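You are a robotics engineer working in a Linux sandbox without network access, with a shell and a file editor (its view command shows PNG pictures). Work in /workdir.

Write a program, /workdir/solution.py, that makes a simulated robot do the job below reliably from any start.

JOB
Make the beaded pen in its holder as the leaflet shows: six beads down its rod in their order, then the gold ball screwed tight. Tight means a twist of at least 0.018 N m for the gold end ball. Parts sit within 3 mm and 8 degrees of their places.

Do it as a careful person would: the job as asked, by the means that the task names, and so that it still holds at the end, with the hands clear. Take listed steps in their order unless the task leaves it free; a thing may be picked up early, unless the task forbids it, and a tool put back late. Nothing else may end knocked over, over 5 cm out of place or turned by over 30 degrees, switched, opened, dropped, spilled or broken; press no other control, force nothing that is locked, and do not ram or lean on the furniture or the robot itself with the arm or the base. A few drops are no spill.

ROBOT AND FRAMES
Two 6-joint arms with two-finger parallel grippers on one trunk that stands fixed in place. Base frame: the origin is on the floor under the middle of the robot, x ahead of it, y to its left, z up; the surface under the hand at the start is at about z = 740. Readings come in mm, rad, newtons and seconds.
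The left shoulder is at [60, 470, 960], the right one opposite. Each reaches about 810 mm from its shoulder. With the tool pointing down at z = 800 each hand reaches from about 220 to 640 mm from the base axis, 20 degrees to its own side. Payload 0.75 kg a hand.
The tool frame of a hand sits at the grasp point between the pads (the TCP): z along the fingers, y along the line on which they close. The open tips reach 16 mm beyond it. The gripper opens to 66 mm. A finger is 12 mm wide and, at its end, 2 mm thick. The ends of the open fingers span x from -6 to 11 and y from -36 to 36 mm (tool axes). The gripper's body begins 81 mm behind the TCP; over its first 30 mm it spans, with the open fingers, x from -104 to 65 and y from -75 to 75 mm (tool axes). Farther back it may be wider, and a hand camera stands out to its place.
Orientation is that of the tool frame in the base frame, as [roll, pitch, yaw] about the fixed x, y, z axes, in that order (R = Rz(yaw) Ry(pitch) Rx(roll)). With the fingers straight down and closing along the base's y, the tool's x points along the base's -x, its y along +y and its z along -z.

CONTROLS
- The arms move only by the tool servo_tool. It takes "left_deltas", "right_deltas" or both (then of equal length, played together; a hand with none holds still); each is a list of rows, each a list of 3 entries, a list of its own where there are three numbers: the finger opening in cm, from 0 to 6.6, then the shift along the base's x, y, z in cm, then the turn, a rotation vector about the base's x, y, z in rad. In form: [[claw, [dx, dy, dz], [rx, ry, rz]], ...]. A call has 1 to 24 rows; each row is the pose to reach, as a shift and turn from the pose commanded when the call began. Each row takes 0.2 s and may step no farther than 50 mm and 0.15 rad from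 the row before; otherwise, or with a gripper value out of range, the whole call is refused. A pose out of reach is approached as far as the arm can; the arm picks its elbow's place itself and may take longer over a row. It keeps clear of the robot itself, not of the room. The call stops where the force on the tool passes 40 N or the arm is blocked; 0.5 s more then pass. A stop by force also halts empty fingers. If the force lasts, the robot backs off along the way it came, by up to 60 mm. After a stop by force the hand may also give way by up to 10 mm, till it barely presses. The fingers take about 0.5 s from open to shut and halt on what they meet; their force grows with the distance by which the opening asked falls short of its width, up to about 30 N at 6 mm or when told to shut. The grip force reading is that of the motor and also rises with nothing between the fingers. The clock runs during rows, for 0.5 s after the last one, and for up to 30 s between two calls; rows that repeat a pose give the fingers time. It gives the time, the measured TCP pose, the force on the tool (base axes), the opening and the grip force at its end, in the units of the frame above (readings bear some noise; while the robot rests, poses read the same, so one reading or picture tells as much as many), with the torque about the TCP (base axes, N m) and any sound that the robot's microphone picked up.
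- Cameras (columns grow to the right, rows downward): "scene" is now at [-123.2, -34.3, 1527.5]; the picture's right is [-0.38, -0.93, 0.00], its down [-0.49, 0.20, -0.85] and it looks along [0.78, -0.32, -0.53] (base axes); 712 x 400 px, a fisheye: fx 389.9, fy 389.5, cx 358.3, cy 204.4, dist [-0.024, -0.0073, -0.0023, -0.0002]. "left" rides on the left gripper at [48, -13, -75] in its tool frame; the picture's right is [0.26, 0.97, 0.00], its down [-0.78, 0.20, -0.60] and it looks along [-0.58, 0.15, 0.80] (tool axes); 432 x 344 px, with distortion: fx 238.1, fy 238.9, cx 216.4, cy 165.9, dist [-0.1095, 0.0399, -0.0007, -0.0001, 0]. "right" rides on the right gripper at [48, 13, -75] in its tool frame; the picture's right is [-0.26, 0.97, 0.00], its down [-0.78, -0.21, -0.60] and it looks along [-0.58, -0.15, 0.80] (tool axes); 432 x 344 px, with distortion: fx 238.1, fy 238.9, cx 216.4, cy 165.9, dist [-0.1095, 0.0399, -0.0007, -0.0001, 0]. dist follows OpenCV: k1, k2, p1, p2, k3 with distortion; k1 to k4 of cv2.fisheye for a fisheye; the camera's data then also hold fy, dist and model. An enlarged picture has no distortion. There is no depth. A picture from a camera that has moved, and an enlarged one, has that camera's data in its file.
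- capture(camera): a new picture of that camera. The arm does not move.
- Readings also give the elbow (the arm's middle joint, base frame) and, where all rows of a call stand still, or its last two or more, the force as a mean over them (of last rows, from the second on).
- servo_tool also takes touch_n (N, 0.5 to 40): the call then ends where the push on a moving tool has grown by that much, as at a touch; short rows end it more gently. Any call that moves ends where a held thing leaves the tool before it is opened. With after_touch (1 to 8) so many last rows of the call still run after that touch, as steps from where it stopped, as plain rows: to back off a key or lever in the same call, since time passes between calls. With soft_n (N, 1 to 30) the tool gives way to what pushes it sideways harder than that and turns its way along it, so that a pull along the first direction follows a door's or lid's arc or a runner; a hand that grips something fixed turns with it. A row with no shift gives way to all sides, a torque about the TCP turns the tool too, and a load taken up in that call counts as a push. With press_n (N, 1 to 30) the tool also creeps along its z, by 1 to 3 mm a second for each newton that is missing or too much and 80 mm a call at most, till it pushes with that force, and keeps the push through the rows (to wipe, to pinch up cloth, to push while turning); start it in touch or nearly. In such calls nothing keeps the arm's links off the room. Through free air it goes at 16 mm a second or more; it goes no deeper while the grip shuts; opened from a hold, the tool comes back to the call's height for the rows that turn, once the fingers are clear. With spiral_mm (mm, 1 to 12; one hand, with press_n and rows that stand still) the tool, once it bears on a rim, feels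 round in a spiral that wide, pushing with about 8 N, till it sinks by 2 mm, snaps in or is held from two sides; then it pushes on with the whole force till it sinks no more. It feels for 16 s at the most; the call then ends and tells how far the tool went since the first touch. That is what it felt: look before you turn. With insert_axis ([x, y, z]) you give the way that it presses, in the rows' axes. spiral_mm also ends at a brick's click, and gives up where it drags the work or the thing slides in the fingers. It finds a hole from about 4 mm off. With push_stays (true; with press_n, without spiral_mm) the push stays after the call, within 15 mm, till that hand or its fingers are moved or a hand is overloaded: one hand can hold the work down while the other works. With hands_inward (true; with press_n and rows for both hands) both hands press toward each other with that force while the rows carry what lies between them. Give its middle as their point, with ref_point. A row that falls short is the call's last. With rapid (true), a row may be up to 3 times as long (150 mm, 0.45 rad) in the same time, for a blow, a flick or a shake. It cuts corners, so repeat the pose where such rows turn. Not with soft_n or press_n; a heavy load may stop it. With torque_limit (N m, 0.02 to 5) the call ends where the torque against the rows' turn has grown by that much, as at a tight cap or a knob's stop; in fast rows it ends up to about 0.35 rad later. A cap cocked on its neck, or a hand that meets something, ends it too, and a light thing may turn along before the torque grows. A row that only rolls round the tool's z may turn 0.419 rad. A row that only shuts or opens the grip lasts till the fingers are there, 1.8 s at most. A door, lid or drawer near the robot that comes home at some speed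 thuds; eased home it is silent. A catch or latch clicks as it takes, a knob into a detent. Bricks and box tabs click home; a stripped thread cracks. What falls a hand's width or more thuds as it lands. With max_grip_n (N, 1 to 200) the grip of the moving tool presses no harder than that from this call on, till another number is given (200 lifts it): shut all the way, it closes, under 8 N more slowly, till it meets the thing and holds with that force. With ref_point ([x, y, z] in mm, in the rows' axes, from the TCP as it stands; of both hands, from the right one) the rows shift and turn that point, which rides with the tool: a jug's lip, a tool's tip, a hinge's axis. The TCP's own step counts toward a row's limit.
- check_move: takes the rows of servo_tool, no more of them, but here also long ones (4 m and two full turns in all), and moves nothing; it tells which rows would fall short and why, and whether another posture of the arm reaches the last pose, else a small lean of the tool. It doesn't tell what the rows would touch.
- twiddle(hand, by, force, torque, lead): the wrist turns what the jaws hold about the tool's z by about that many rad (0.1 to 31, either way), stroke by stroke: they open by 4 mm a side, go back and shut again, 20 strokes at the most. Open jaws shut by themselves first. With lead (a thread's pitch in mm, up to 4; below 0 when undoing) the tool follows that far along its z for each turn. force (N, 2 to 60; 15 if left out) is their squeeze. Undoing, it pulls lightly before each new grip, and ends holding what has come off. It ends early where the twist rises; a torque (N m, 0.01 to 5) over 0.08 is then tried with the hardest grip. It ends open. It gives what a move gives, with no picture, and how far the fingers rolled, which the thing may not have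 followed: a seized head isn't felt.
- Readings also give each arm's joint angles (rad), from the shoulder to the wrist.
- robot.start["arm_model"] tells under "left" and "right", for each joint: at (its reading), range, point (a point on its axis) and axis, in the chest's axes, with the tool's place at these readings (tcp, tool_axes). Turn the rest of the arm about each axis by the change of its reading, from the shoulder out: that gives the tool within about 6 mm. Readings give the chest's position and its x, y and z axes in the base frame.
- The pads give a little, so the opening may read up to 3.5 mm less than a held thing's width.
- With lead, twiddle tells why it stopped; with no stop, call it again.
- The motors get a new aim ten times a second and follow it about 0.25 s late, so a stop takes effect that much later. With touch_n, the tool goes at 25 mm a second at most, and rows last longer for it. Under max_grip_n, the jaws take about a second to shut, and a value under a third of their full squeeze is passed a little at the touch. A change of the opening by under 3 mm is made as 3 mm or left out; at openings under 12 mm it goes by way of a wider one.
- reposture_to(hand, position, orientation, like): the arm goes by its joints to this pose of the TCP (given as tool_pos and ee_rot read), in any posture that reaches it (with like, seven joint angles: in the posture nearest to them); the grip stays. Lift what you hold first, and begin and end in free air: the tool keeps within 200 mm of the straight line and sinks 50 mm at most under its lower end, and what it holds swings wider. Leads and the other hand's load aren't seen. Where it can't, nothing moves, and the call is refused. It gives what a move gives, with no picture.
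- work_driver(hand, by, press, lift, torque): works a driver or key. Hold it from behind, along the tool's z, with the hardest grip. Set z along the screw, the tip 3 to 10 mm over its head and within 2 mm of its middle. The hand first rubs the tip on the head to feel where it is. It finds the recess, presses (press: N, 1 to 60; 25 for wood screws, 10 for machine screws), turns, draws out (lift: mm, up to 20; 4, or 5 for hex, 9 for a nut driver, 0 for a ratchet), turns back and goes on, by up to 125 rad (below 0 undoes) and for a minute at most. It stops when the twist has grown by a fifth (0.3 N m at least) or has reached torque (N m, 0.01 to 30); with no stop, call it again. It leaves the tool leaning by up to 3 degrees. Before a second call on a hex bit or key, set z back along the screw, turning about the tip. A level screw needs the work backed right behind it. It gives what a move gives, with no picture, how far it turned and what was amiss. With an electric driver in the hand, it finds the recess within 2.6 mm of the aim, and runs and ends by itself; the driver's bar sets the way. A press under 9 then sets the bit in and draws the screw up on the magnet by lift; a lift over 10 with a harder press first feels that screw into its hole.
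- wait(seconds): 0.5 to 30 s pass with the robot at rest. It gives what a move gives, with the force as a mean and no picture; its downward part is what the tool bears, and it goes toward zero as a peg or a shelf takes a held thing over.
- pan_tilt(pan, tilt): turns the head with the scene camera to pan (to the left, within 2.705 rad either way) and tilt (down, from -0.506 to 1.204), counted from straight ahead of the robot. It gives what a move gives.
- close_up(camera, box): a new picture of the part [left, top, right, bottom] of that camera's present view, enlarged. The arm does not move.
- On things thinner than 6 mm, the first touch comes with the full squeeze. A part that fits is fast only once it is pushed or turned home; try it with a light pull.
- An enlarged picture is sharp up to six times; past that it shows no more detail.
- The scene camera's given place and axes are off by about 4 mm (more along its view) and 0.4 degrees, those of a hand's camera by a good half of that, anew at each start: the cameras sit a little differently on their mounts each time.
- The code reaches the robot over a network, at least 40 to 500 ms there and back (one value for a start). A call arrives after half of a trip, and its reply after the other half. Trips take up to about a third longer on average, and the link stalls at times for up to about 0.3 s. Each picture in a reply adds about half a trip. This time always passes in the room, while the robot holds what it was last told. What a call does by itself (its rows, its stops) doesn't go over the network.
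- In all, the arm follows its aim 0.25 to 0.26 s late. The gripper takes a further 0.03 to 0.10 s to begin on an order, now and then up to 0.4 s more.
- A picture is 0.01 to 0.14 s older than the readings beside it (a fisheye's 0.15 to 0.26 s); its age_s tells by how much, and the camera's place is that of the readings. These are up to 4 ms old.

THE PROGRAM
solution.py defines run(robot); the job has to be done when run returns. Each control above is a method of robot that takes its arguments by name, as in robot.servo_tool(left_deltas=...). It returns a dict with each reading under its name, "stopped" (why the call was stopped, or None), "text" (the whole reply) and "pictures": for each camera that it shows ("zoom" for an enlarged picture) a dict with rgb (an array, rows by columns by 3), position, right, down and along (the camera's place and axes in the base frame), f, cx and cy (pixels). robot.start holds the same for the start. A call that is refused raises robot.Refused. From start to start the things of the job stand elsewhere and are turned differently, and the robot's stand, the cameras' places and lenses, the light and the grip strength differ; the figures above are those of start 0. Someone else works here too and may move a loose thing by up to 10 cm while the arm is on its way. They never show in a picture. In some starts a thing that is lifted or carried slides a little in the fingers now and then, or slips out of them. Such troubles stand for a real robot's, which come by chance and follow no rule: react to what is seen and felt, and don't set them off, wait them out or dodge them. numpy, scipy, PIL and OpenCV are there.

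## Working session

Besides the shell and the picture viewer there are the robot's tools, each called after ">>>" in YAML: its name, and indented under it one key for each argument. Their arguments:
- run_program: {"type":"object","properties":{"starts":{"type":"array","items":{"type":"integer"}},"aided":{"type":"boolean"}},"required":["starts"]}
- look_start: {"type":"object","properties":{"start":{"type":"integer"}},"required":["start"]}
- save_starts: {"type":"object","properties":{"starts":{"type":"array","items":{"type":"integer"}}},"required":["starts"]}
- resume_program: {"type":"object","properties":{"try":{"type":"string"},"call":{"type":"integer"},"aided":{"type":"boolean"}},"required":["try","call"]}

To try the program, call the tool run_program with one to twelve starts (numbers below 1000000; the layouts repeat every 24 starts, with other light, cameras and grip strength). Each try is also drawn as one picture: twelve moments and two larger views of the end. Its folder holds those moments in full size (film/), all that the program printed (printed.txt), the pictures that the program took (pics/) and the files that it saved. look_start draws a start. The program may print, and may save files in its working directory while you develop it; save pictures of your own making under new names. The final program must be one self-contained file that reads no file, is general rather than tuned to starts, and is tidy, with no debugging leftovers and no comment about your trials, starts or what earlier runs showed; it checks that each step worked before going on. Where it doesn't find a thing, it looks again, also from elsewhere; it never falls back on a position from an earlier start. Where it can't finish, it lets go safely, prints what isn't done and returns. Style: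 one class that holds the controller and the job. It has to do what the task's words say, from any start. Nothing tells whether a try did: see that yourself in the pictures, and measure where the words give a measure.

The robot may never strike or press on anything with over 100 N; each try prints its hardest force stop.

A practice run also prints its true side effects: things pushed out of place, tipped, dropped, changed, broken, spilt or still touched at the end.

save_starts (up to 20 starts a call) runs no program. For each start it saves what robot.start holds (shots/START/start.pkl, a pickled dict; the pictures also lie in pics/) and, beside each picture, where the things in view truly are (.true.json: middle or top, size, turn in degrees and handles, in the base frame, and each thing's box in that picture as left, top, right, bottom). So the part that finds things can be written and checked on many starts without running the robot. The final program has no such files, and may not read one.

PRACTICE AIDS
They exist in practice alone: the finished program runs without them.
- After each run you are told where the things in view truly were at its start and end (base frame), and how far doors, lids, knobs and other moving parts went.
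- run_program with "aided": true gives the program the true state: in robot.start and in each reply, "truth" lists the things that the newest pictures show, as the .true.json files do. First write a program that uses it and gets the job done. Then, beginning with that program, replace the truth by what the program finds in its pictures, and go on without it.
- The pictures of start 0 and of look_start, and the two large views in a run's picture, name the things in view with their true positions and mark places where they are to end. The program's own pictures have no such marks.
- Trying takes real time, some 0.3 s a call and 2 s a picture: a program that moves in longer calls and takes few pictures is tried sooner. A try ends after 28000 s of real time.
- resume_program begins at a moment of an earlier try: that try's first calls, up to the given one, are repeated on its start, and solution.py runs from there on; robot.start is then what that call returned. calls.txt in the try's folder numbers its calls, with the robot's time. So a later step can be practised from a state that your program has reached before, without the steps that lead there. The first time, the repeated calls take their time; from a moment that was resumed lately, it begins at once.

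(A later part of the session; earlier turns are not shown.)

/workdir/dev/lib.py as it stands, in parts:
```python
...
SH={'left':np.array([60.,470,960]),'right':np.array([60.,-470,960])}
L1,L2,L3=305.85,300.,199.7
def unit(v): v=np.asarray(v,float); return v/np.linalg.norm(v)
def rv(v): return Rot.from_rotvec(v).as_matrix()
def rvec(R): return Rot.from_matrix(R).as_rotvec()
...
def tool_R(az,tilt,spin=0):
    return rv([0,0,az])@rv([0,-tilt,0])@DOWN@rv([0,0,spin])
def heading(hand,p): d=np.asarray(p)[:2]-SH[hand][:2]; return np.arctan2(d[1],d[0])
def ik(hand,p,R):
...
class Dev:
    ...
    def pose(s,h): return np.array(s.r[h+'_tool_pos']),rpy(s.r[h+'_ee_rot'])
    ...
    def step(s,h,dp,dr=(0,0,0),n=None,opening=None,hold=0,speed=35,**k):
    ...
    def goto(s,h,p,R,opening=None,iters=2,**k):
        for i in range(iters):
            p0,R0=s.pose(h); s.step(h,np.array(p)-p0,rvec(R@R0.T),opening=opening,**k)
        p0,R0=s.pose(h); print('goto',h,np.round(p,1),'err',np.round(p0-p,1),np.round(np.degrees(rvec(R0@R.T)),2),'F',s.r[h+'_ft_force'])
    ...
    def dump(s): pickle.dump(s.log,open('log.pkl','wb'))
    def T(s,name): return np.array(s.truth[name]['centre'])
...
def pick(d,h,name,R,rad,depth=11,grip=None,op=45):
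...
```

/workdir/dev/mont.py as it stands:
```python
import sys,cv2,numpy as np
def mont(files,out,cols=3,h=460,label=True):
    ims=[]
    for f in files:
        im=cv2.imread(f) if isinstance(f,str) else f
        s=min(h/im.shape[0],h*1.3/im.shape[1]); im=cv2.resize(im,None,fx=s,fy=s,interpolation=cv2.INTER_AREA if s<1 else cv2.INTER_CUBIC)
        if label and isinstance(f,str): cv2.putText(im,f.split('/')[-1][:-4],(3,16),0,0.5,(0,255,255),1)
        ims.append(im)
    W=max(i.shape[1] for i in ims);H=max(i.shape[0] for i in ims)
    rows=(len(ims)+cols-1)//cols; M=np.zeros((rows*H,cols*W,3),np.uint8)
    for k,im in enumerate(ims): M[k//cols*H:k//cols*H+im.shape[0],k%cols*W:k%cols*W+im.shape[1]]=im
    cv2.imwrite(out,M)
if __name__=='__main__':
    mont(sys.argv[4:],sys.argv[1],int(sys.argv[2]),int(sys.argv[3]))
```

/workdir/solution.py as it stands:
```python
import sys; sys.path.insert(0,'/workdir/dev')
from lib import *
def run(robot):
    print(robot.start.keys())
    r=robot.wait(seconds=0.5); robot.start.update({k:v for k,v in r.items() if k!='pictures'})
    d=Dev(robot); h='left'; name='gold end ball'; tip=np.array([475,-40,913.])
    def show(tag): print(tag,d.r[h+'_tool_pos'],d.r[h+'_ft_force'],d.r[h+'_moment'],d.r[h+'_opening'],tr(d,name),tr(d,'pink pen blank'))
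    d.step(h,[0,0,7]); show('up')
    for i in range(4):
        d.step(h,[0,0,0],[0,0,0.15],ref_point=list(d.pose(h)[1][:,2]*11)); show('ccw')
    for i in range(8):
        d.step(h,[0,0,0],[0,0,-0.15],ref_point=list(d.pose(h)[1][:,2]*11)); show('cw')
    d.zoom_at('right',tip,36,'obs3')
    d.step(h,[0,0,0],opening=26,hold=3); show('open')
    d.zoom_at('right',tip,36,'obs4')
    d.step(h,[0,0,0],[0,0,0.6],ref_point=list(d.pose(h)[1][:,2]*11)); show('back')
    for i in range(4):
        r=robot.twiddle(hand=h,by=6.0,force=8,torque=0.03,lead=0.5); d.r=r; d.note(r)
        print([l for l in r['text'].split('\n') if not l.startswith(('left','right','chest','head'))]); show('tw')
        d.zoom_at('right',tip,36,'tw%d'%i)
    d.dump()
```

>>> resume_program:
  try: "006_start0"
  call: 38
  aided: true

```text
start 0: the program crashed; ended at 49 s after 14 calls; force stops 0; side effects: pen ball is still touched; picture: runs/007_start0/film.png
truly, at the start (base frame, mm): white round bead middle [358.0, 69.0, 748.0], turned -112.0 degrees; teal faceted bead middle [498.0, 46.0, 747.0], turned 81.0 degrees; black flat bead middle [497.0, -178.0, 763.0], turned -100.0 degrees; pink ribbed bead middle [568.0, 269.0, 751.0], turned -20.0 degrees; yellow flat bead middle [447.0, -142.0, 763.0], turned -100.0 degrees; purple round bead middle [428.0, 247.0, 748.0], turned 2.0 degrees; gold end ball middle [548.0, 152.0, 760.0], turned -100.0 degrees; pink pen blank middle [475.0, -40.0, 829.0], turned -90.0 degrees; bead board middle [536.0, 163.0, 752.0], turned -110.0 degrees; blue faceted bead middle [572.0, 179.0, 765.0], turned -110.0 degrees; red round bead middle [429.0, -249.0, 766.0], turned -100.0 degrees; bead board middle [465.0, -200.0, 752.0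], turned -100.0 degrees; green ribbed bead middle [488.0, -232.0, 769.0], turned -100.0 degrees
truly, at the end (base frame, mm): white round bead middle [358.0, 69.0, 748.0], turned -112.0 degrees; teal faceted bead middle [498.0, 46.0, 747.0], turned 81.0 degrees; black flat bead middle [497.0, -178.0, 763.0], turned -100.0 degrees; pink ribbed bead middle [568.0, 269.0, 751.0], turned -20.0 degrees; yellow flat bead middle [447.0, -142.0, 763.0], turned -100.0 degrees; purple round bead middle [428.0, 247.0, 748.0], turned 2.0 degrees; gold end ball middle [474.0, -42.0, 919.0], turned -116.0 degrees; pink pen blank middle [475.0, -41.0, 829.0], turned -90.0 degrees; bead board middle [465.0, -200.0, 752.0], turned -100.0 degrees; bead board middle [536.0, 163.0, 752.0], turned -110.0 degrees; blue faceted bead middle [572.0, 179.0, 765.0], turned -110.0 degrees; leaflet middle [777.0, 20.0, 873.0], turned -102.0 degrees
tilt 1 z[746.0, 913.0]
ccw [462.2, -37.9, 931.2] [-6.8, 6.8, -0.7] [0.0, 0.0, -0.07] 14.5 gold end  c[477.0, -40.0, 920.0] yaw -116.0 tilt 1 z[911.0, 928.0] pink pen  c[476.0, -40.0, 830.0] yaw -90.0 tilt 1 z[746.0, 913.0]
ccw [461.1, -39.5, 931.2] [-6.5, 6.5, -1.5] [-0.03, 0.06, -0.09] 14.7 gold end  c[477.0, -40.0, 920.0] yaw -116.0 tilt 1 z[911.0, 928.0] pink pen  c[476.0, -40.0, 830.0] yaw -90.0 tilt 1 z[746.0, 913.0]
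cw [464.9, -38.0, 917.9] [5.6, -9.2, 1.1] [0.05, -0.01, 0.06] 14.5 gold end  c[477.0, -39.0, 919.0] yaw -116.0 tilt 1 z[911.0, 927.0] pink pen  c[476.0, -40.0, 829.0] yaw -90.0 tilt 1 z[745.0, 913.0]
cw [466.0, -36.7, 918.5] [4.5, -8.8, -0.9] [0.05, 0.03, 0.03] 14.5 gold end  c[477.0, -39.0, 919.0] yaw -116.0 tilt 1 z[911.0, 927.0] pink pen  c[476.0, -40.0, 829.0] yaw -90.0 tilt 1 z[745.0, 913.0]
cw [467.5, -35.2, 918.5] [5.5, -8.6, -0.1] [0.07, 0.07, 0.02] 14.5 gold end  c[477.0, -39.0, 919.0] yaw -116.0 tilt 1 z[911.0, 927.0] pink pen  c[476.0, -40.0, 829.0] yaw -90.0 tilt 1 z[745.0, 913.0]
cw [468.4, -34.0, 918.7] [4.7, -6.1, -0.5] [-0.03, -0.01, -0.01] 14.5 gold end  c[476.0, -39.0, 919.0] yaw -116.0 tilt 1 z[911.0, 927.0] pink pen  c[475.0, -40.0, 829.0] yaw -90.0 tilt 1 z[745.0, 913.0]
cw [467.3, -32.0, 920.8] [-1.3, 1.2, -1.9] [0.01, 0.0, 0.02] 14.5 gold end  c[475.0, -40.0, 919.0] yaw -116.0 tilt 0 z[911.0, 927.0] pink pen  c[475.0, -40.0, 829.0] yaw -90.0 tilt 0 z[745.0, 913.0]
cw [468.5, -32.0, 932.6] [-5.6, 5.8, -0.6] [-0.01, -0.07, 0.02] 14.5 gold end  c[474.0, -41.0, 919.0] yaw -116.0 tilt 1 z[911.0, 927.0] pink pen  c[475.0, -41.0, 829.0] yaw -90.0 tilt 1 z[745.0, 913.0]
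cw [470.2, -31.8, 931.9] [-5.1, 5.8, -0.9] [-0.02, -0.03, 0.07] 14.5 gold end  c[474.0, -42.0, 919.0] yaw -116.0 tilt 1 z[911.0, 927.0] pink pen  c[475.0, -41.0, 829.0] yaw -90.0 tilt 1 z[745.0, 913.0]
cw [471.9, -30.7, 932.2] [-6.1, 6.7, -1.0] [-0.01, -0.01, 0.05] 14.5 gold end  c[474.0, -42.0, 919.0] yaw -116.0 tilt 1 z[911.0, 927.0] pink pen  c[475.0, -41.0, 829.0] yaw -90.0 tilt 1 z[745.0, 913.0]
Traceback (most recent call last):
  File "solution.py", line 13, in run
    d.zoom_at('right',tip,36,'obs3')
    ~~~~~~~~~^^^^^^^^^^^^^^^^^^^^^^^
  File "/workdir/dev/lib.py", line 68, in zoom_at
    c=s.cam[cam]
      ~~~~~^^^^^
KeyError: 'right'
```

```bash
cd /workdir && R=$(ls -d runs/* | tail -1); cat $R/printed.txt | cut -c1-260 | head -24; tail -8 $R/calls.txt; cd $R; python3 ../../dev/mont.py ../../pics/m.png 3 360 obs3.png obs4.png tw0.png tw1.png tw2.png tw3.png
```

```text
dict_keys(['stopped', 'text', 't', 'left_tool_pos', 'left_ee_rot', 'left_ft_force', 'left_moment', 'left_opening', 'left_grip_force', 'left_joint angles', 'left_elbow', 'right_tool_pos', 'right_ee_rot', 'right_ft_force', 'right_moment', 'right_opening', 'right
up [465.8, -33.8, 931.5] [-5.4, 7.3, -0.2] [-0.03, -0.07, 0.02] 14.7 gold end  c[475.0, -40.0, 920.0] yaw -121.0 tilt 0 z[911.0, 928.0] pink pen  c[475.0, -40.0, 829.0] yaw -90.0 tilt 0 z[746.0, 913.0]
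ccw [465.9, -34.4, 932.1] [-5.3, 6.4, 0.0] [-0.04, -0.02, -0.09] 14.7 gold end  c[477.0, -40.0, 920.0] yaw -116.0 tilt 1 z[911.0, 928.0] pink pen  c[476.0, -40.0, 830.0] yaw -90.0 tilt 1 z[746.0, 913.0]
ccw [463.8, -36.1, 931.9] [-5.1, 6.1, -0.8] [-0.09, 0.01, -0.08] 14.5 gold end  c[477.0, -40.0, 920.0] yaw -116.0 tilt 1 z[911.0, 928.0] pink pen  c[476.0, -40.0, 830.0] yaw -90.0 tilt 1 z[746.0, 913.0]
ccw [462.2, -37.9, 931.2] [-6.8, 6.8, -0.7] [0.0, 0.0, -0.07] 14.5 gold end  c[477.0, -40.0, 920.0] yaw -116.0 tilt 1 z[911.0, 928.0] pink pen  c[476.0, -40.0, 830.0] yaw -90.0 tilt 1 z[746.0, 913.0]
ccw [461.1, -39.5, 931.2] [-6.5, 6.5, -1.5] [-0.03, 0.06, -0.09] 14.7 gold end  c[477.0, -40.0, 920.0] yaw -116.0 tilt 1 z[911.0, 928.0] pink pen  c[476.0, -40.0, 830.0] yaw -90.0 tilt 1 z[746.0, 913.0]
cw [464.9, -38.0, 917.9] [5.6, -9.2, 1.1] [0.05, -0.01, 0.06] 14.5 gold end  c[477.0, -39.0, 919.0] yaw -116.0 tilt 1 z[911.0, 927.0] pink pen  c[476.0, -40.0, 829.0] yaw -90.0 tilt 1 z[745.0, 913.0]
cw [466.0, -36.7, 918.5] [4.5, -8.8, -0.9] [0.05, 0.03, 0.03] 14.5 gold end  c[477.0, -39.0, 919.0] yaw -116.0 tilt 1 z[911.0, 927.0] pink pen  c[476.0, -40.0, 829.0] yaw -90.0 tilt 1 z[745.0, 913.0]
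cw [467.5, -35.2, 918.5] [5.5, -8.6, -0.1] [0.07, 0.07, 0.02] 14.5 gold end  c[477.0, -39.0, 919.0] yaw -116.0 tilt 1 z[911.0, 927.0] pink pen  c[476.0, -40.0, 829.0] yaw -90.0 tilt 1 z[745.0, 913.0]
cw [468.4, -34.0, 918.7] [4.7, -6.1, -0.5] [-0.03, -0.01, -0.01] 14.5 gold end  c[476.0, -39.0, 919.0] yaw -116.0 tilt 1 z[911.0, 927.0] pink pen  c[475.0, -40.0, 829.0] yaw -90.0 tilt 1 z[745.0, 913.0]
cw [467.3, -32.0, 920.8] [-1.3, 1.2, -1.9] [0.01, 0.0, 0.02] 14.5 gold end  c[475.0, -40.0, 919.0] yaw -116.0 tilt 0 z[911.0, 927.0] pink pen  c[475.0, -40.0, 829.0] yaw -90.0 tilt 0 z[745.0, 913.0]
cw [468.5, -32.0, 932.6] [-5.6, 5.8, -0.6] [-0.01, -0.07, 0.02] 14.5 gold end  c[474.0, -41.0, 919.0] yaw -116.0 tilt 1 z[911.0, 927.0] pink pen  c[475.0, -41.0, 829.0] yaw -90.0 tilt 1 z[745.0, 913.0]
cw [470.2, -31.8, 931.9] [-5.1, 5.8, -0.9] [-0.02, -0.03, 0.07] 14.5 gold end  c[474.0, -42.0, 919.0] yaw -116.0 tilt 1 z[911.0, 927.0] pink pen  c[475.0, -41.0, 829.0] yaw -90.0 tilt 1 z[745.0, 913.0]
cw [471.9, -30.7, 932.2] [-6.1, 6.7, -1.0] [-0.01, -0.01, 0.05] 14.5 gold end  c[474.0, -42.0, 919.0] yaw -116.0 tilt 1 z[911.0, 927.0] pink pen  c[475.0, -41.0, 829.0] yaw -90.0 tilt 1 z[745.0, 913.0]
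Traceback (most recent call last):
  File "solution.py", line 13, in run
    d.zoom_at('right',tip,36,'obs3')
    ~~~~~~~~~^^^^^^^^^^^^^^^^^^^^^^^
  File "/workdir/dev/lib.py", line 68, in zoom_at
    c=s.cam[cam]
45 41.5 s servo_tool
46 42.5 s servo_tool
47 43.6 s servo_tool
48 44.6 s servo_tool
49 45.8 s servo_tool
50 46.8 s servo_tool
51 47.9 s servo_tool
52 48.9 s servo_tool[ WARN:0@0.011] global loadsave.cpp:275 findDecoder imread_('obs3.png'): can't open/read file: check file path/integrity
Traceback (most recent call last):
  File "/workdir/runs/007_start0/../../dev/mont.py", line 14, in <module>
    mont(sys.argv[4:],sys.argv[1],int(sys.argv[2]),int(sys.argv[3]))
    ~~~~^^^^^^^^^^^^^^^^^^^^^^^^^^^^^^^^^^^^^^^^^^^^^^^^^^^^^^^^^^^^
  File "/workdir/runs/007_start0/../../dev/mont.py", line 6, in mont
    s=min(h/im.shape[0],h*1.3/im.shape[1]); im=cv2.resize(im,None,fx=s,fy=s,interpolation=cv2.INTER_AREA if s<1 else cv2.INTER_CUBIC)
            ^^^^^^^^
AttributeError: 'NoneType' object has no attribute 'shape'
```

View /workdir/pics/m.png

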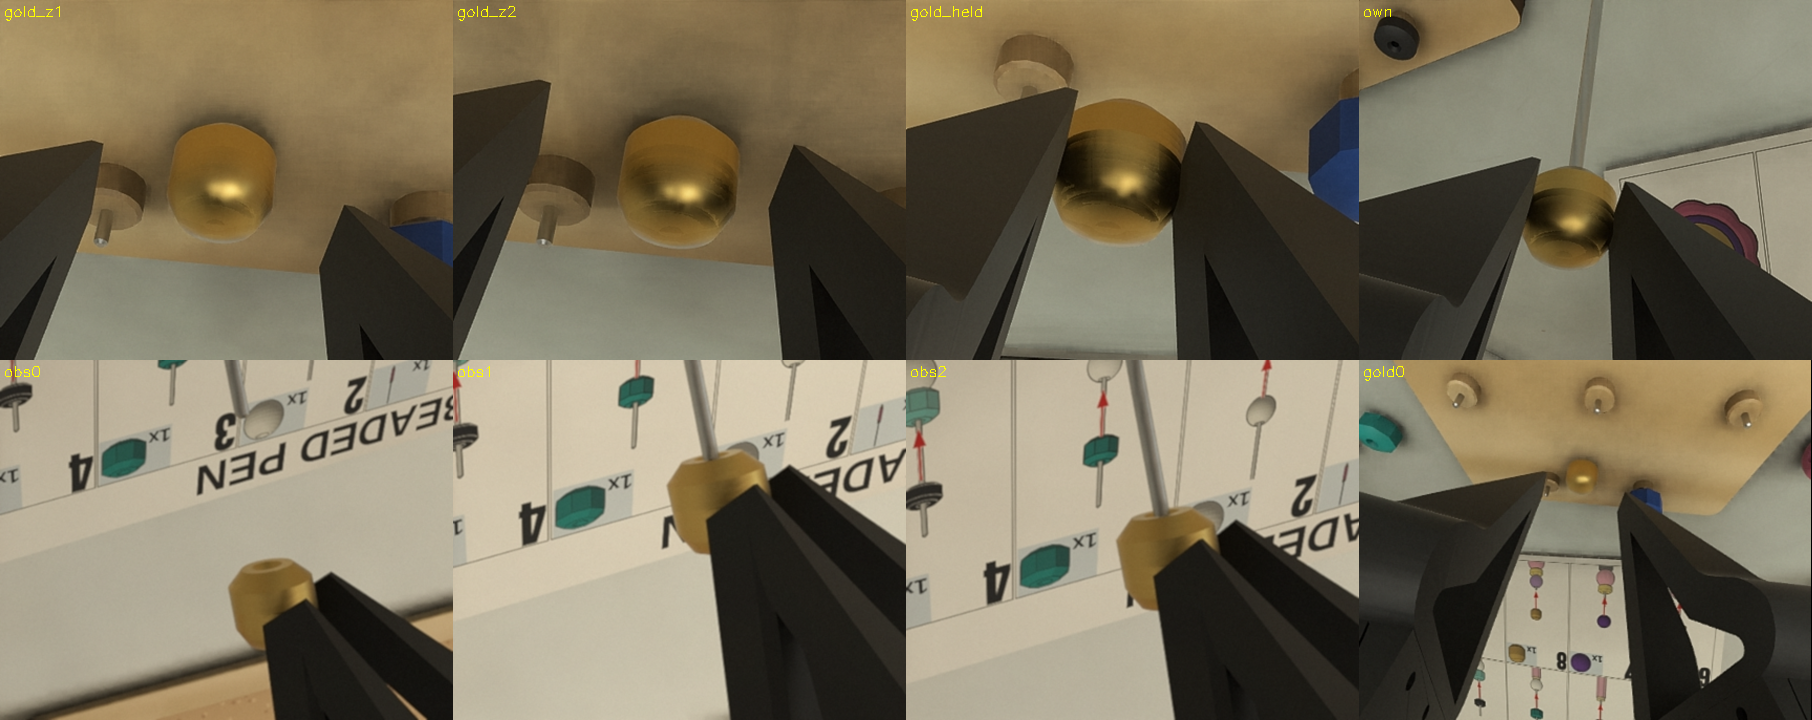

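```bash
cd /workdir && sed -i 's/c=s.cam\[cam\]$/c=s.cam.get(cam)/' dev/lib.py && sed -i "s/def show(tag): print(tag,d.r\[h+'_tool_pos'\],/def show(tag): print(tag,d.r[h+'_tool_pos'],d.r[h+'_joint angles'],/" solution.py && sed -i "s/tr(d,'pink pen blank'))/)/" solution.py && cat > dev/last.sh <<'EOF'
#!/bin/bash
ls -d /workdir/runs/* | sort | tail -1
EOF
chmod +x dev/last.sh
```

```text
(no output)
```

>>> resume_program:
  try: "006_start0"
  call: 38
  aided: true

```text
start 0: the program ran to its end; ended at 91 s after 26 calls; force stops 0; side effects: pen ball is still touched; picture: runs/008_start0/film.png
truly, at the start (base frame, mm): white round bead middle [358.0, 69.0, 748.0], turned -112.0 degrees; teal faceted bead middle [498.0, 46.0, 747.0], turned 81.0 degrees; black flat bead middle [497.0, -178.0, 763.0], turned -100.0 degrees; pink ribbed bead middle [568.0, 269.0, 751.0], turned -20.0 degrees; yellow flat bead middle [447.0, -142.0, 763.0], turned -100.0 degrees; purple round bead middle [428.0, 247.0, 748.0], turned 2.0 degrees; gold end ball middle [548.0, 152.0, 760.0], turned -100.0 degrees; pink pen blank middle [475.0, -40.0, 829.0], turned -90.0 degrees; bead board middle [536.0, 163.0, 752.0], turned -110.0 degrees; blue faceted bead middle [572.0, 179.0, 765.0], turned -110.0 degrees; red round bead middle [429.0, -249.0, 766.0], turned -100.0 degrees; bead board middle [465.0, -200.0, 752.0], turned -100.0 degrees; green ribbed bead middle [488.0, -232.0, 769.0], turned -100.0 degrees
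truly, at the end (base frame, mm): black flat bead middle [497.0, -178.0, 763.0], turned -100.0 degrees; pink ribbed bead middle [568.0, 269.0, 751.0], turned -20.0 degrees; yellow flat bead middle [447.0, -142.0, 763.0], turned -100.0 degrees; purple round bead middle [428.0, 247.0, 748.0], turned 2.0 degrees; gold end ball middle [475.0, -42.0, 919.0], turned -149.0 degrees; pink pen blank middle [475.0, -41.0, 829.0], turned -90.0 degrees; bead board middle [465.0, -200.0, 752.0], turned -100.0 degrees; red round bead middle [429.0, -249.0, 766.0], turned -100.0 degrees; green ribbed bead middle [488.0, -232.0, 769.0], turned -100.0 degrees; bead board middle [536.0, 163.0, 752.0], turned -110.0 degrees; blue faceted bead middle [572.0, 179.0, 765.0], turned -110.0 degrees; leaflet middle [777.0, 20.0, 873.0], turned -102.0 degrees
 -7.9, -0.6] [0.07, 0.02, 0.03] 14.5 gold end  c[477.0, -39.0, 919.0] yaw -116.0 tilt 1 z[911.0, 927.0]
cw [468.2, -33.2, 918.5] [0.894, 0.784, 0.0, 0.911, -0.019, 0.942, 0.017] [2.8, -3.5, -1.7] [-0.03, -0.01, 0.04] 14.5 gold end  c[476.0, -40.0, 919.0] yaw -116.0 tilt 0 z[911.0, 927.0]
cw [468.4, -32.6, 919.2] [0.864, 0.782, 0.0, 0.913, 0.096, 0.946, -0.204] [1.4, -3.1, -1.6] [-0.06, -0.01, 0.02] 14.5 gold end  c[475.0, -40.0, 919.0] yaw -116.0 tilt 0 z[911.0, 927.0]
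cw [468.7, -32.5, 932.9] [0.836, 0.784, 0.0, 0.871, 0.204, 1.0, -0.412] [-4.5, 4.5, 0.3] [0.03, 0.0, 0.04] 14.5 gold end  c[475.0, -42.0, 919.0] yaw -117.0 tilt 1 z[911.0, 927.0]
cw [470.2, -31.4, 931.9] [0.806, 0.822, 0.0, 0.803, 0.295, 1.075, -0.604] [-6.3, 5.5, -1.7] [0.0, -0.03, 0.02] 14.5 gold end  c[474.0, -42.0, 919.0] yaw -117.0 tilt 1 z[911.0, 927.0]
cw [471.9, -30.5, 932.4] [0.782, 0.874, 0.0, 0.702, 0.363, 1.173, -0.766] [-6.9, 6.6, -1.0] [0.0, -0.01, 0.05] 14.5 gold end  c[474.0, -42.0, 919.0] yaw -117.0 tilt 1 z[911.0, 927.0]
open [471.4, -30.8, 932.2] [0.78, 0.876, 0.0, 0.7, 0.372, 1.176, -0.778] [-6.1, 5.7, -1.1] [-0.01, -0.01, 0.06] 26.5 gold end  c[474.0, -42.0, 919.0] yaw -117.0 tilt 1 z[911.0, 927.0]
back [469.3, -32.1, 918.9] [0.888, 0.78, 0.0, 0.92, -0.007, 0.935, 0.003] [5.6, -7.3, 0.5] [0.06, 0.04, -0.04] 26.5 gold end  c[474.0, -42.0, 919.0] yaw -117.0 tilt 1 z[911.0, 927.0]
['t: 55.8', 'fingers rolled: 0.0', 'strokes: 0', 'stopped: the jaws are shut, and hold nothing']
tw [467.0, -31.4, 918.1] [0.894, 0.777, 0.0, 0.925, -0.016, 0.941, 0.007] [1.4, -1.6, -1.9] [0.07, 0.06, -0.02] 0.0 gold end  c[476.0, -42.0, 919.0] yaw -160.0 tilt 1 z[911.0, 927.0]
['t: 58.1', 'fingers rolled: 0.0', 'strokes: 0', 'stopped: the jaws are shut, and hold nothing']
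tw [467.0, -31.4, 918.3] [0.894, 0.777, 0.0, 0.925, -0.016, 0.941, 0.007] [0.9, -1.7, -1.9] [0.03, 0.06, -0.05] 0.0 gold end  c[476.0, -42.0, 919.0] yaw -160.0 tilt 1 z[911.0, 927.0]
['t: 88.9', 'fingers rolled: 0.262', 'strokes: 1', 'stopped: the grip shut on nothing']
tw [469.5, -29.0, 910.9] [0.89, 0.775, 0.0, 0.953, -0.024, 0.909, -0.749] [-2.3, 2.2, -0.5] [-0.03, -0.02, -0.01] 0.0 gold end  c[475.0, -42.0, 919.0] yaw -149.0 tilt 1 z[911.0, 927.0]
['t: 91.2', 'fingers rolled: 0.0', 'strokes: 0', 'stopped: the jaws are shut, and hold nothing']
tw [469.6, -29.0, 911.1] [0.89, 0.775, 0.0, 0.951, -0.024, 0.909, -0.749] [-1.3, 1.7, -0.6] [-0.01, -0.01, 0.03] 0.0 gold end  c[475.0, -42.0, 919.0] yaw -149.0 tilt 1 z[911.0, 927.0]
```

```bash
cd /workdir && R=$(dev/last.sh); cat $R/printed.txt | cut -c1-200 | sed -n 2,9p; cd $R; python3 ../../dev/mont.py ../../pics/m.png 3 360 obs3.png obs4.png tw0.png tw1.png tw2.png tw3.png
```

```text
up [465.9, -33.8, 931.6] [0.895, 0.757, 0.0, 0.92, -0.014, 0.944, 0.012] [-5.7, 6.5, -0.6] [-0.06, -0.03, 0.05] 14.7 gold end  c[475.0, -40.0, 920.0] yaw -121.0 tilt 0 z[911.0, 928.0]
ccw [465.8, -34.5, 931.8] [0.923, 0.766, 0.0, 0.904, -0.117, 0.962, 0.222] [-5.3, 7.1, 0.8] [-0.02, 0.02, -0.05] 14.7 gold end  c[477.0, -40.0, 920.0] yaw -116.0 tilt 1 z[911.0, 928.0]
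ccw [463.8, -36.3, 932.0] [0.955, 0.789, 0.0, 0.862, -0.22, 1.011, 0.428] [-5.7, 6.1, -1.5] [-0.02, 0.01, -0.05] 14.5 gold end  c[477.0, -40.0, 920.0] yaw -116.0 tilt 1 z[911.0, 928.0]
ccw [462.1, -37.9, 931.2] [0.984, 0.827, 0.0, 0.796, -0.311, 1.082, 0.616] [-6.1, 6.7, -1.1] [-0.03, 0.03, -0.09] 14.5 gold end  c[477.0, -40.0, 920.0] yaw -116.0 tilt 1 z[911.0, 928.0]
ccw [461.1, -39.3, 931.0] [1.009, 0.892, 0.0, 0.674, -0.372, 1.197, 0.771] [-6.1, 8.0, -1.3] [-0.08, 0.04, -0.1] 14.7 gold end  c[477.0, -40.0, 920.0] yaw -116.0 tilt 1 z[911.0, 928.0]
cw [464.4, -37.7, 918.3] [0.986, 0.86, 0.0, 0.77, -0.323, 1.096, 0.635] [6.1, -9.6, 0.7] [0.03, 0.01, 0.08] 14.5 gold end  c[477.0, -39.0, 919.0] yaw -116.0 tilt 1 z[911.0, 927.0]
cw [466.1, -36.2, 918.5] [0.955, 0.815, 0.0, 0.855, -0.232, 1.005, 0.447] [5.0, -8.6, -0.1] [0.02, 0.02, 0.07] 14.5 gold end  c[476.0, -39.0, 919.0] yaw -116.0 tilt 1 z[911.0, 927.0]
cw [467.2, -35.3, 918.5] [0.925, 0.794, 0.0, 0.894, -0.131, 0.962, 0.236] [6.3, -7.9, -0.6] [0.07, 0.02, 0.03] 14.5 gold end  c[477.0, -39.0, 919.0] yaw -116.0 tilt 1 z[911.0, 927.0]
```

View /workdir/pics/m.png

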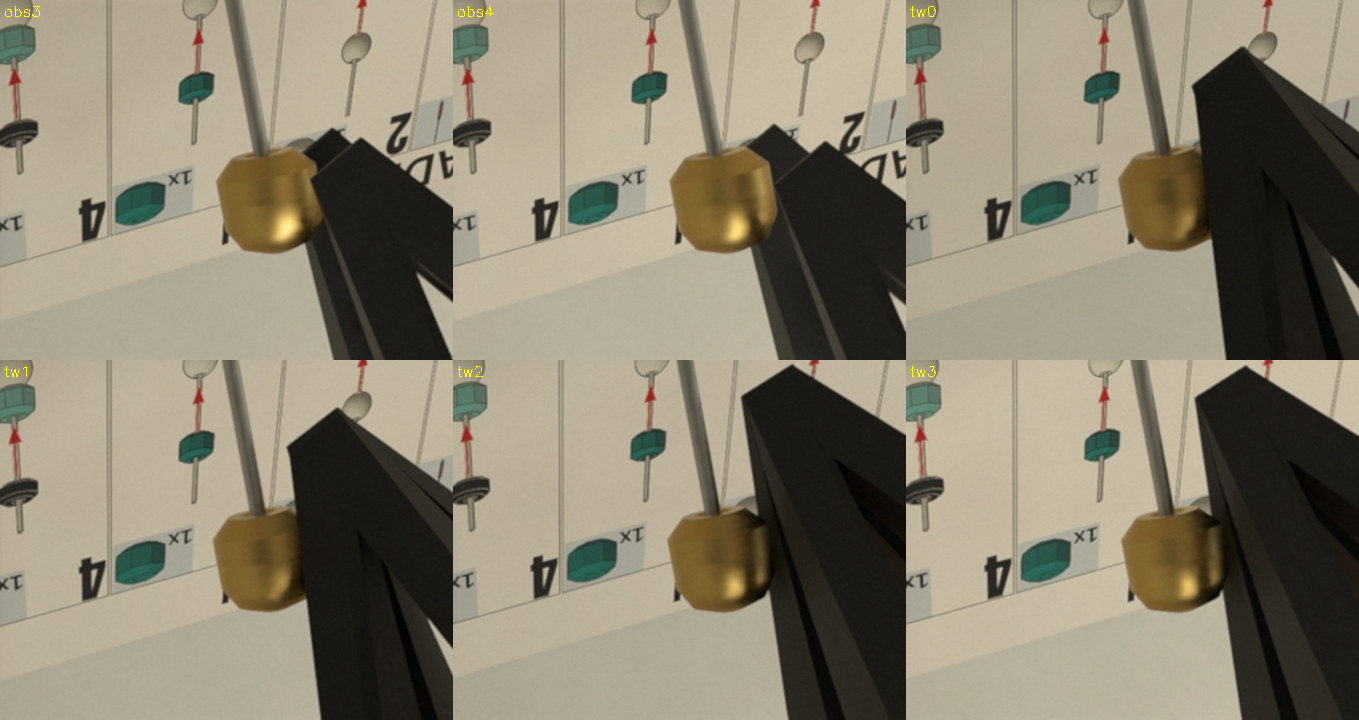

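```bash
cd /workdir && cat >> dev/lib.py <<'EOF'
def fk(hand,q):
    s=-1 if hand=='left' else 1
    A=rv([0,0,s*q[0]]); up=q[1]+0.196; F=A@rv([0,q[1]+q[2]-np.pi/2,0])
    w=SH[hand]+A@[L1*np.sin(up),0,L1*np.cos(up)]+F[:,0]*L2
    R=F@rv([s*q[3],0,0])@rv([0,q[4],0])@rv([s*q[5],0,0])@np.array([[0,0,1],[0,1,0],[-1,0,0.]])
    return w+L3*R[:,2],R
def joints(r,h): return np.array(r[h+'_joint angles'])[[0,1,3,4,5,6]]
EOF
python3 -c "
import sys; sys.path.insert(0,'dev')
from lib import *
d=pickle.load(open('shots/0/start.pkl','rb'))
for h in SH:
    p,R=fk(h,joints(d,h)); print(p,d[h+'_tool_pos'],Rot.from_matrix(R).as_euler('xyz'),d[h+'_ee_rot'],ik(h,*fk(h,[.3,.4,1.2,.5,.8,-.7])))
"
cat > solution.py <<'EOF'
import sys; sys.path.insert(0,'/workdir/dev')
from lib import *
def run(robot):
    d=Dev(robot); h='left'; name='purple round bead'; T=np.radians(30)
    if name not in d.truth: name='white round bead'
    cmd=list(d.pose(h)); base=d.servo
    def servo(**k):
        row=k[h+'_deltas'][-1]; cmd[0]=cmd[0]+np.array(row[1])*10; cmd[1]=rv(row[2])@cmd[1]
        return base(**k)
    d.servo=servo
    b=d.T(name); R=tool_R(heading(h,b),T)
    d.goto(h,b+[-30,30,200],R,iters=1)
    pick(d,h,name,R,9.5,op=36)
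    out=[]
    for dist in (640,520):
        p=SH[h]+[dist*np.cos(0.6),-dist*np.sin(0.6),0]
        p0,R0=d.pose(h); d.goto(h,[p0[0],p0[1],960],R0,iters=1)
        d.goto(h,p,tool_R(-0.6,T),iters=1)
        q0=ik(h,*cmd)
        for j in range(6):
            for k in list(range(1,8))+list(range(6,-8,-1))+list(range(-6,8))+list(range(6,-1,-1)):
                q=q0.copy(); q[j]+=k*0.007; p,R=fk(h,q)
                d.step(h,p-cmd[0],rvec(R@cmd[1].T))
                t=d.truth[name]
                out.append(dict(dist=dist,j=j,qc=q,q=joints(d.r,h),pose=d.pose(h),true=t['centre'],yaw=t['yaw'],tilt=t['tilt'],F=d.r[h+'_ft_force'],t=d.r['t']))
    pickle.dump(out,open('sweep.pkl','wb'))
EOF
```

```text
[ 339.12256743   97.40211584 1032.41339573] [339.4, 97.5, 1031.8] [ 3.12653737 -0.01392096  3.13655756] [3.126, -0.014, 3.138] [ 0.3  0.4  1.2  0.5  0.8 -0.7]
[ 266.08366851 -113.21540812 1065.81797665] [266.2, -113.1, 1064.9] [-3.12571762 -0.00931778 -3.13466662] [-3.124, -0.011, -3.136] [ 0.3  0.4  1.2  0.5  0.8 -0.7]
```

>>> run_program:
  starts: [0,9]
  aided: true

```text
start 0: the program crashed; ended at 15 s after 16 calls; force stops 0; side effects: pen bead purple is still touched; picture: runs/009_start0/film.png
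truly, at the start (base frame, mm): white round bead middle [358.0, 69.0, 748.0], turned -112.0 degrees; teal faceted bead middle [498.0, 46.0, 747.0], turned 81.0 degrees; black flat bead middle [497.0, -178.0, 763.0], turned -100.0 degrees; pink ribbed bead middle [568.0, 269.0, 751.0], turned -20.0 degrees; yellow flat bead middle [447.0, -142.0, 763.0], turned -100.0 degrees; purple round bead middle [428.0, 247.0, 748.0], turned 2.0 degrees; gold end ball middle [548.0, 152.0, 760.0], turned -100.0 degrees; pink pen blank middle [475.0, -40.0, 829.0], turned -90.0 degrees; bead board middle [536.0, 163.0, 752.0], turned -110.0 degrees; blue faceted bead middle [572.0, 179.0, 765.0], turned -110.0 degrees; red round bead middle [429.0, -249.0, 766.0], turned -100.0 degrees; bead board middle [465.0, -200.0, 752.0], turned -100.0 degrees; green ribbed bead middle [488.0, -232.0, 769.0], turned -100.0 degrees
truly, at the end (base frame, mm): white round bead middle [358.0, 69.0, 748.0], turned -112.0 degrees; black flat bead middle [497.0, -178.0, 763.0], turned -100.0 degrees; yellow flat bead middle [447.0, -142.0, 763.0], turned -100.0 degrees; purple round bead middle [429.0, 249.0, 758.0], turned 0.0 degrees; gold end ball middle [548.0, 152.0, 760.0], turned -100.0 degrees; bead board middle [536.0, 163.0, 752.0], turned -110.0 degrees; blue faceted bead middle [572.0, 179.0, 765.0], turned -110.0 degrees; white supply box middle [550.0, 460.0, 767.0], turned -87.0 degrees; pink pen blank middle [475.0, -40.0, 829.0], turned -90.0 degrees; red round bead middle [429.0, -249.0, 766.0], turned -100.0 degrees; bead board middle [465.0, -200.0, 752.0], turned -100.0 degrees; green ribbed bead middle [488.0, -232.0, 769.0], turned -100.0 degrees; leaflet middle [777.0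, 20.0, 873.0], turned -102.0 degrees
goto left [398. 277. 948.] err [-1.1  0.8  1.2] [-0.14  1.27 -0.43] F [2.8, -2.3, 0.1]
goto left [406.6 260.  791.3] err [-2.6  2.2 -2.6] [ 0.2  -0.01 -0.06] F [-2.7, 1.0, 2.3]
seen [431.8 247.1 751.9] 0.9291942715644836 [428. 247. 748.]
goto left [421.1 253.6 773.5] err [-0.2 -1.9 -1.1] [ 0.24 -0.04 -0.14] F [-1.9, 1.4, 2.7]
seen [430.1 246.5 752.4] 0.9340335130691528 [428. 247. 748.]
goto left [425.4 249.4 761.9] err [-0.8 -1.6  1. ] [-0.04 -0.   -0.81] F [-7.9, 2.4, 9.5]
in tool [ 0.7 -0.2 11.7] 0.9253547787666321
grip 16.8 30.0
truth {'name': 'purple round bead', 'centre': [429.0, 248.0, 757.0], 'size': [19.0, 19.0, 17.0], 'yaw': -1.0, 'tilt': 0, 'foot_top_z': [748.0, 765.0]} in read tool [ 6.1 -0.2 13.6]
goto left [427.8 248.9 960. ] err [   0.3    0.2 -186.6] [-0.08  0.05  0.11] F [3.1, -2.1, -3.4]
goto left [588.2 108.6 960. ] err [-160.5  141.  -186.4] [ 0.05 -0.06  3.22] F [1.5, -0.7, -3.1]
Traceback (most recent call last):
  File "solution.py", line 22, in run
    q=q0.copy(); q[j]+=k*0.007; p,R=fk(h,q)
      ^^^^^^^
AttributeError: 'NoneType' object has no attribute 'copy'

start 9: the program ran to its end; ended at 470 s after 522 calls; force stops 0; side effects: pen bead purple is still touched; picture: runs/009_start9/film.png
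truly, at the start (base frame, mm): white round bead middle [401.0, -14.0, 748.0], turned -176.0 degrees; teal faceted bead middle [515.0, 142.0, 747.0], turned -144.0 degrees; black flat bead middle [546.0, -73.0, 763.0], turned -60.0 degrees; pink ribbed bead middle [592.0, 148.0, 751.0], turned 51.0 degrees; yellow flat bead middle [484.0, -77.0, 763.0], turned -60.0 degrees; purple round bead middle [438.0, 140.0, 748.0], turned -179.0 degrees; gold end ball middle [492.0, 350.0, 748.0], turned -139.0 degrees; blue faceted bead middle [553.0, 272.0, 765.0], turned -90.0 degrees; bead board middle [525.0, 245.0, 752.0], turned -90.0 degrees; pink pen blank middle [525.0, 60.0, 829.0], turned -90.0 degrees; red round bead middle [537.0, -171.0, 766.0], turned -60.0 degrees; bead board middle [535.0, -111.0, 752.0], turned -60.0 degrees; green ribbed bead middle [573.0, -120.0, 769.0], turned -60.0 degrees
truly, at the end (base frame, mm): white round bead middle [401.0, -14.0, 748.0], turned -176.0 degrees; teal faceted bead middle [515.0, 142.0, 747.0], turned -144.0 degrees; black flat bead middle [546.0, -73.0, 763.0], turned -60.0 degrees; yellow flat bead middle [484.0, -77.0, 763.0], turned -60.0 degrees; purple round bead middle [485.0, 181.0, 955.0], turned 172.0 degrees; pink pen blank middle [525.0, 60.0, 829.0], turned -90.0 degrees; blue faceted bead middle [553.0, 272.0, 765.0], turned -90.0 degrees; bead board middle [525.0, 245.0, 752.0], turned -90.0 degrees; leaflet middle [812.0, 142.0, 873.0], turned -88.0 degrees; bead board middle [535.0, -111.0, 752.0], turned -60.0 degrees; green ribbed bead middle [573.0, -120.0, 769.0], turned -60.0 degrees; red round bead middle [537.0, -171.0, 766.0], turned -60.0 degrees; white supply box middle [600.0,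 560.0, 767.0], turned -87.0 degrees
goto left [408. 170. 948.] err [-3.3  0.6  2.3] [-0.26  0.35 -0.53] F [0.4, -0.1, 2.1]
goto left [419.2 156.4 791.3] err [-0.8  0.8 -2.6] [-0.03 -0.   -0.01] F [-4.0, 2.0, 1.3]
seen [439.6 133.3 737.7] 0.9173786640167236 [438. 140. 748.]
goto left [430.2 141.5 759.3] err [ 0.3 -0.3 -0.4] [ 0.16 -0.09 -0.18] F [-2.1, 2.7, 2.6]
seen [439.7 132.8 739.1] 0.8986546993255615 [438. 140. 748.]
goto left [435.6 136.5 748.6] err [ 1.1 -1.5  5.7] [-0.52 -0.18  0.25] F [-17.3, 15.1, 25.2]
in tool [ 4.   0.7 15.3] 0.9000473022460938
grip 17.1 33.3
truth {'name': 'purple round bead', 'centre': [438.0, 139.0, 770.0], 'size': [19.0, 19.0, 17.0], 'yaw': 178.0, 'tilt': 3, 'foot_top_z': [761.0, 779.0]} in read tool [5.  5.2 3. ]
goto left [436.7 133.2 960. ] err [-0.2 -1.  -7.2] [ 0.6   0.69 -0.11] F [-1.0, 0.1, -2.3]
goto left [588.2 108.6 960. ] err [-0.6 -3.3  7.6] [-0.29 -0.73 -0.5 ] F [-6.9, 4.2, -1.8]
goto left [589.6 105.5 960. ] err [ 1.7 -1.1  5.9] [-0.31 -0.62 -0.06] F [3.4, -1.6, 1.4]
goto left [489.2 176.4 960. ] err [ 0.3 -2.5 -6.4] [ 0.12  0.31 -0.19] F [4.3, -3.0, 0.5]
```

```bash
cd /workdir && cat runs/009_start0/calls.txt | tail -8; python3 dev/mont.py pics/m.png 4 360 runs/009_start0/purp_z1.png runs/009_start0/purp_z2.png runs/009_start0/purp_held.png runs/009_start0/film/11*.png runs/009_start9/purp_z1.png runs/009_start9/purp_z2.png runs/009_start9/purp_held.png runs/009_start9/purp0.png
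cat > dev/plot.py <<'EOF'
import cv2,numpy as np
def panel(series,title,W=300,H=240,xy=None):
    im=np.full((H,W,3),255,np.uint8)
    X=np.concatenate([s[0] for s in series]);Y=np.concatenate([s[1] for s in series])
    x0,x1,y0,y1=X.min(),X.max(),Y.min(),Y.max()
    for k,(x,y) in enumerate(series):
        P=np.stack([20+(np.array(x)-x0)/(x1-x0+1e-9)*(W-40),H-20-(np.array(y)-y0)/(y1-y0+1e-9)*(H-50)],1).astype(np.int32)
        c=[(200,0,0),(0,0,200),(0,150,0),(0,0,0)][k%4]; cv2.polylines(im,[P],False,c,1)
        for p in P: cv2.circle(im,tuple(int(v) for v in p),2,c,-1)
    cv2.putText(im,title,(3,12),0,0.4,(0,0,0),1); cv2.putText(im,'x %.1f..%.1f y %.1f..%.1f'%(x0,x1,y0,y1),(3,25),0,0.4,(0,0,0),1)
    return im
EOF
python3 - <<'EOF'
import sys; sys.path.insert(0,'/workdir/dev')
from lib import *; from plot import *
o=pickle.load(open('/workdir/runs/009_start9/sweep.pkl','rb')); rows=[]
for dist in (640,520):
    r1=[];r2=[]
    for j in range(6):
        s=[e for e in o if e['dist']==dist and e['j']==j]
        qc=np.array([e['qc'][j] for e in s]);q=np.array([e['q'][j] for e in s]); c=qc.mean()
        r1.append(panel([((qc-c)*1000,(q-c)*1000)],'j%d read vs cmd mrad'%j))
        q1=s[0]['q'].copy(); p0,_=fk('left',q1); q1[j]+=.01; p1,_=fk('left',q1); u=unit(p1-p0+1e-9)
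        a=np.array([e['pose'][0]@u for e in s]); b=np.array([np.array(e['true'])@u for e in s])
        r2.append(panel([(a-a.mean(),b-a-(b-a).mean())],'true-read vs read mm'))
    rows+=[np.hstack(r1),np.hstack(r2)]
cv2.imwrite('/workdir/pics/m2.png',np.vstack(rows))
EOF
```

```text
9 8.9 s servo_tool
10 9.8 s servo_tool
11 9.9 s close_up
12 12.0 s servo_tool
13 13.0 s servo_tool
14 13.2 s close_up
15 14.2 s servo_tool
16 15.1 s servo_tool
```

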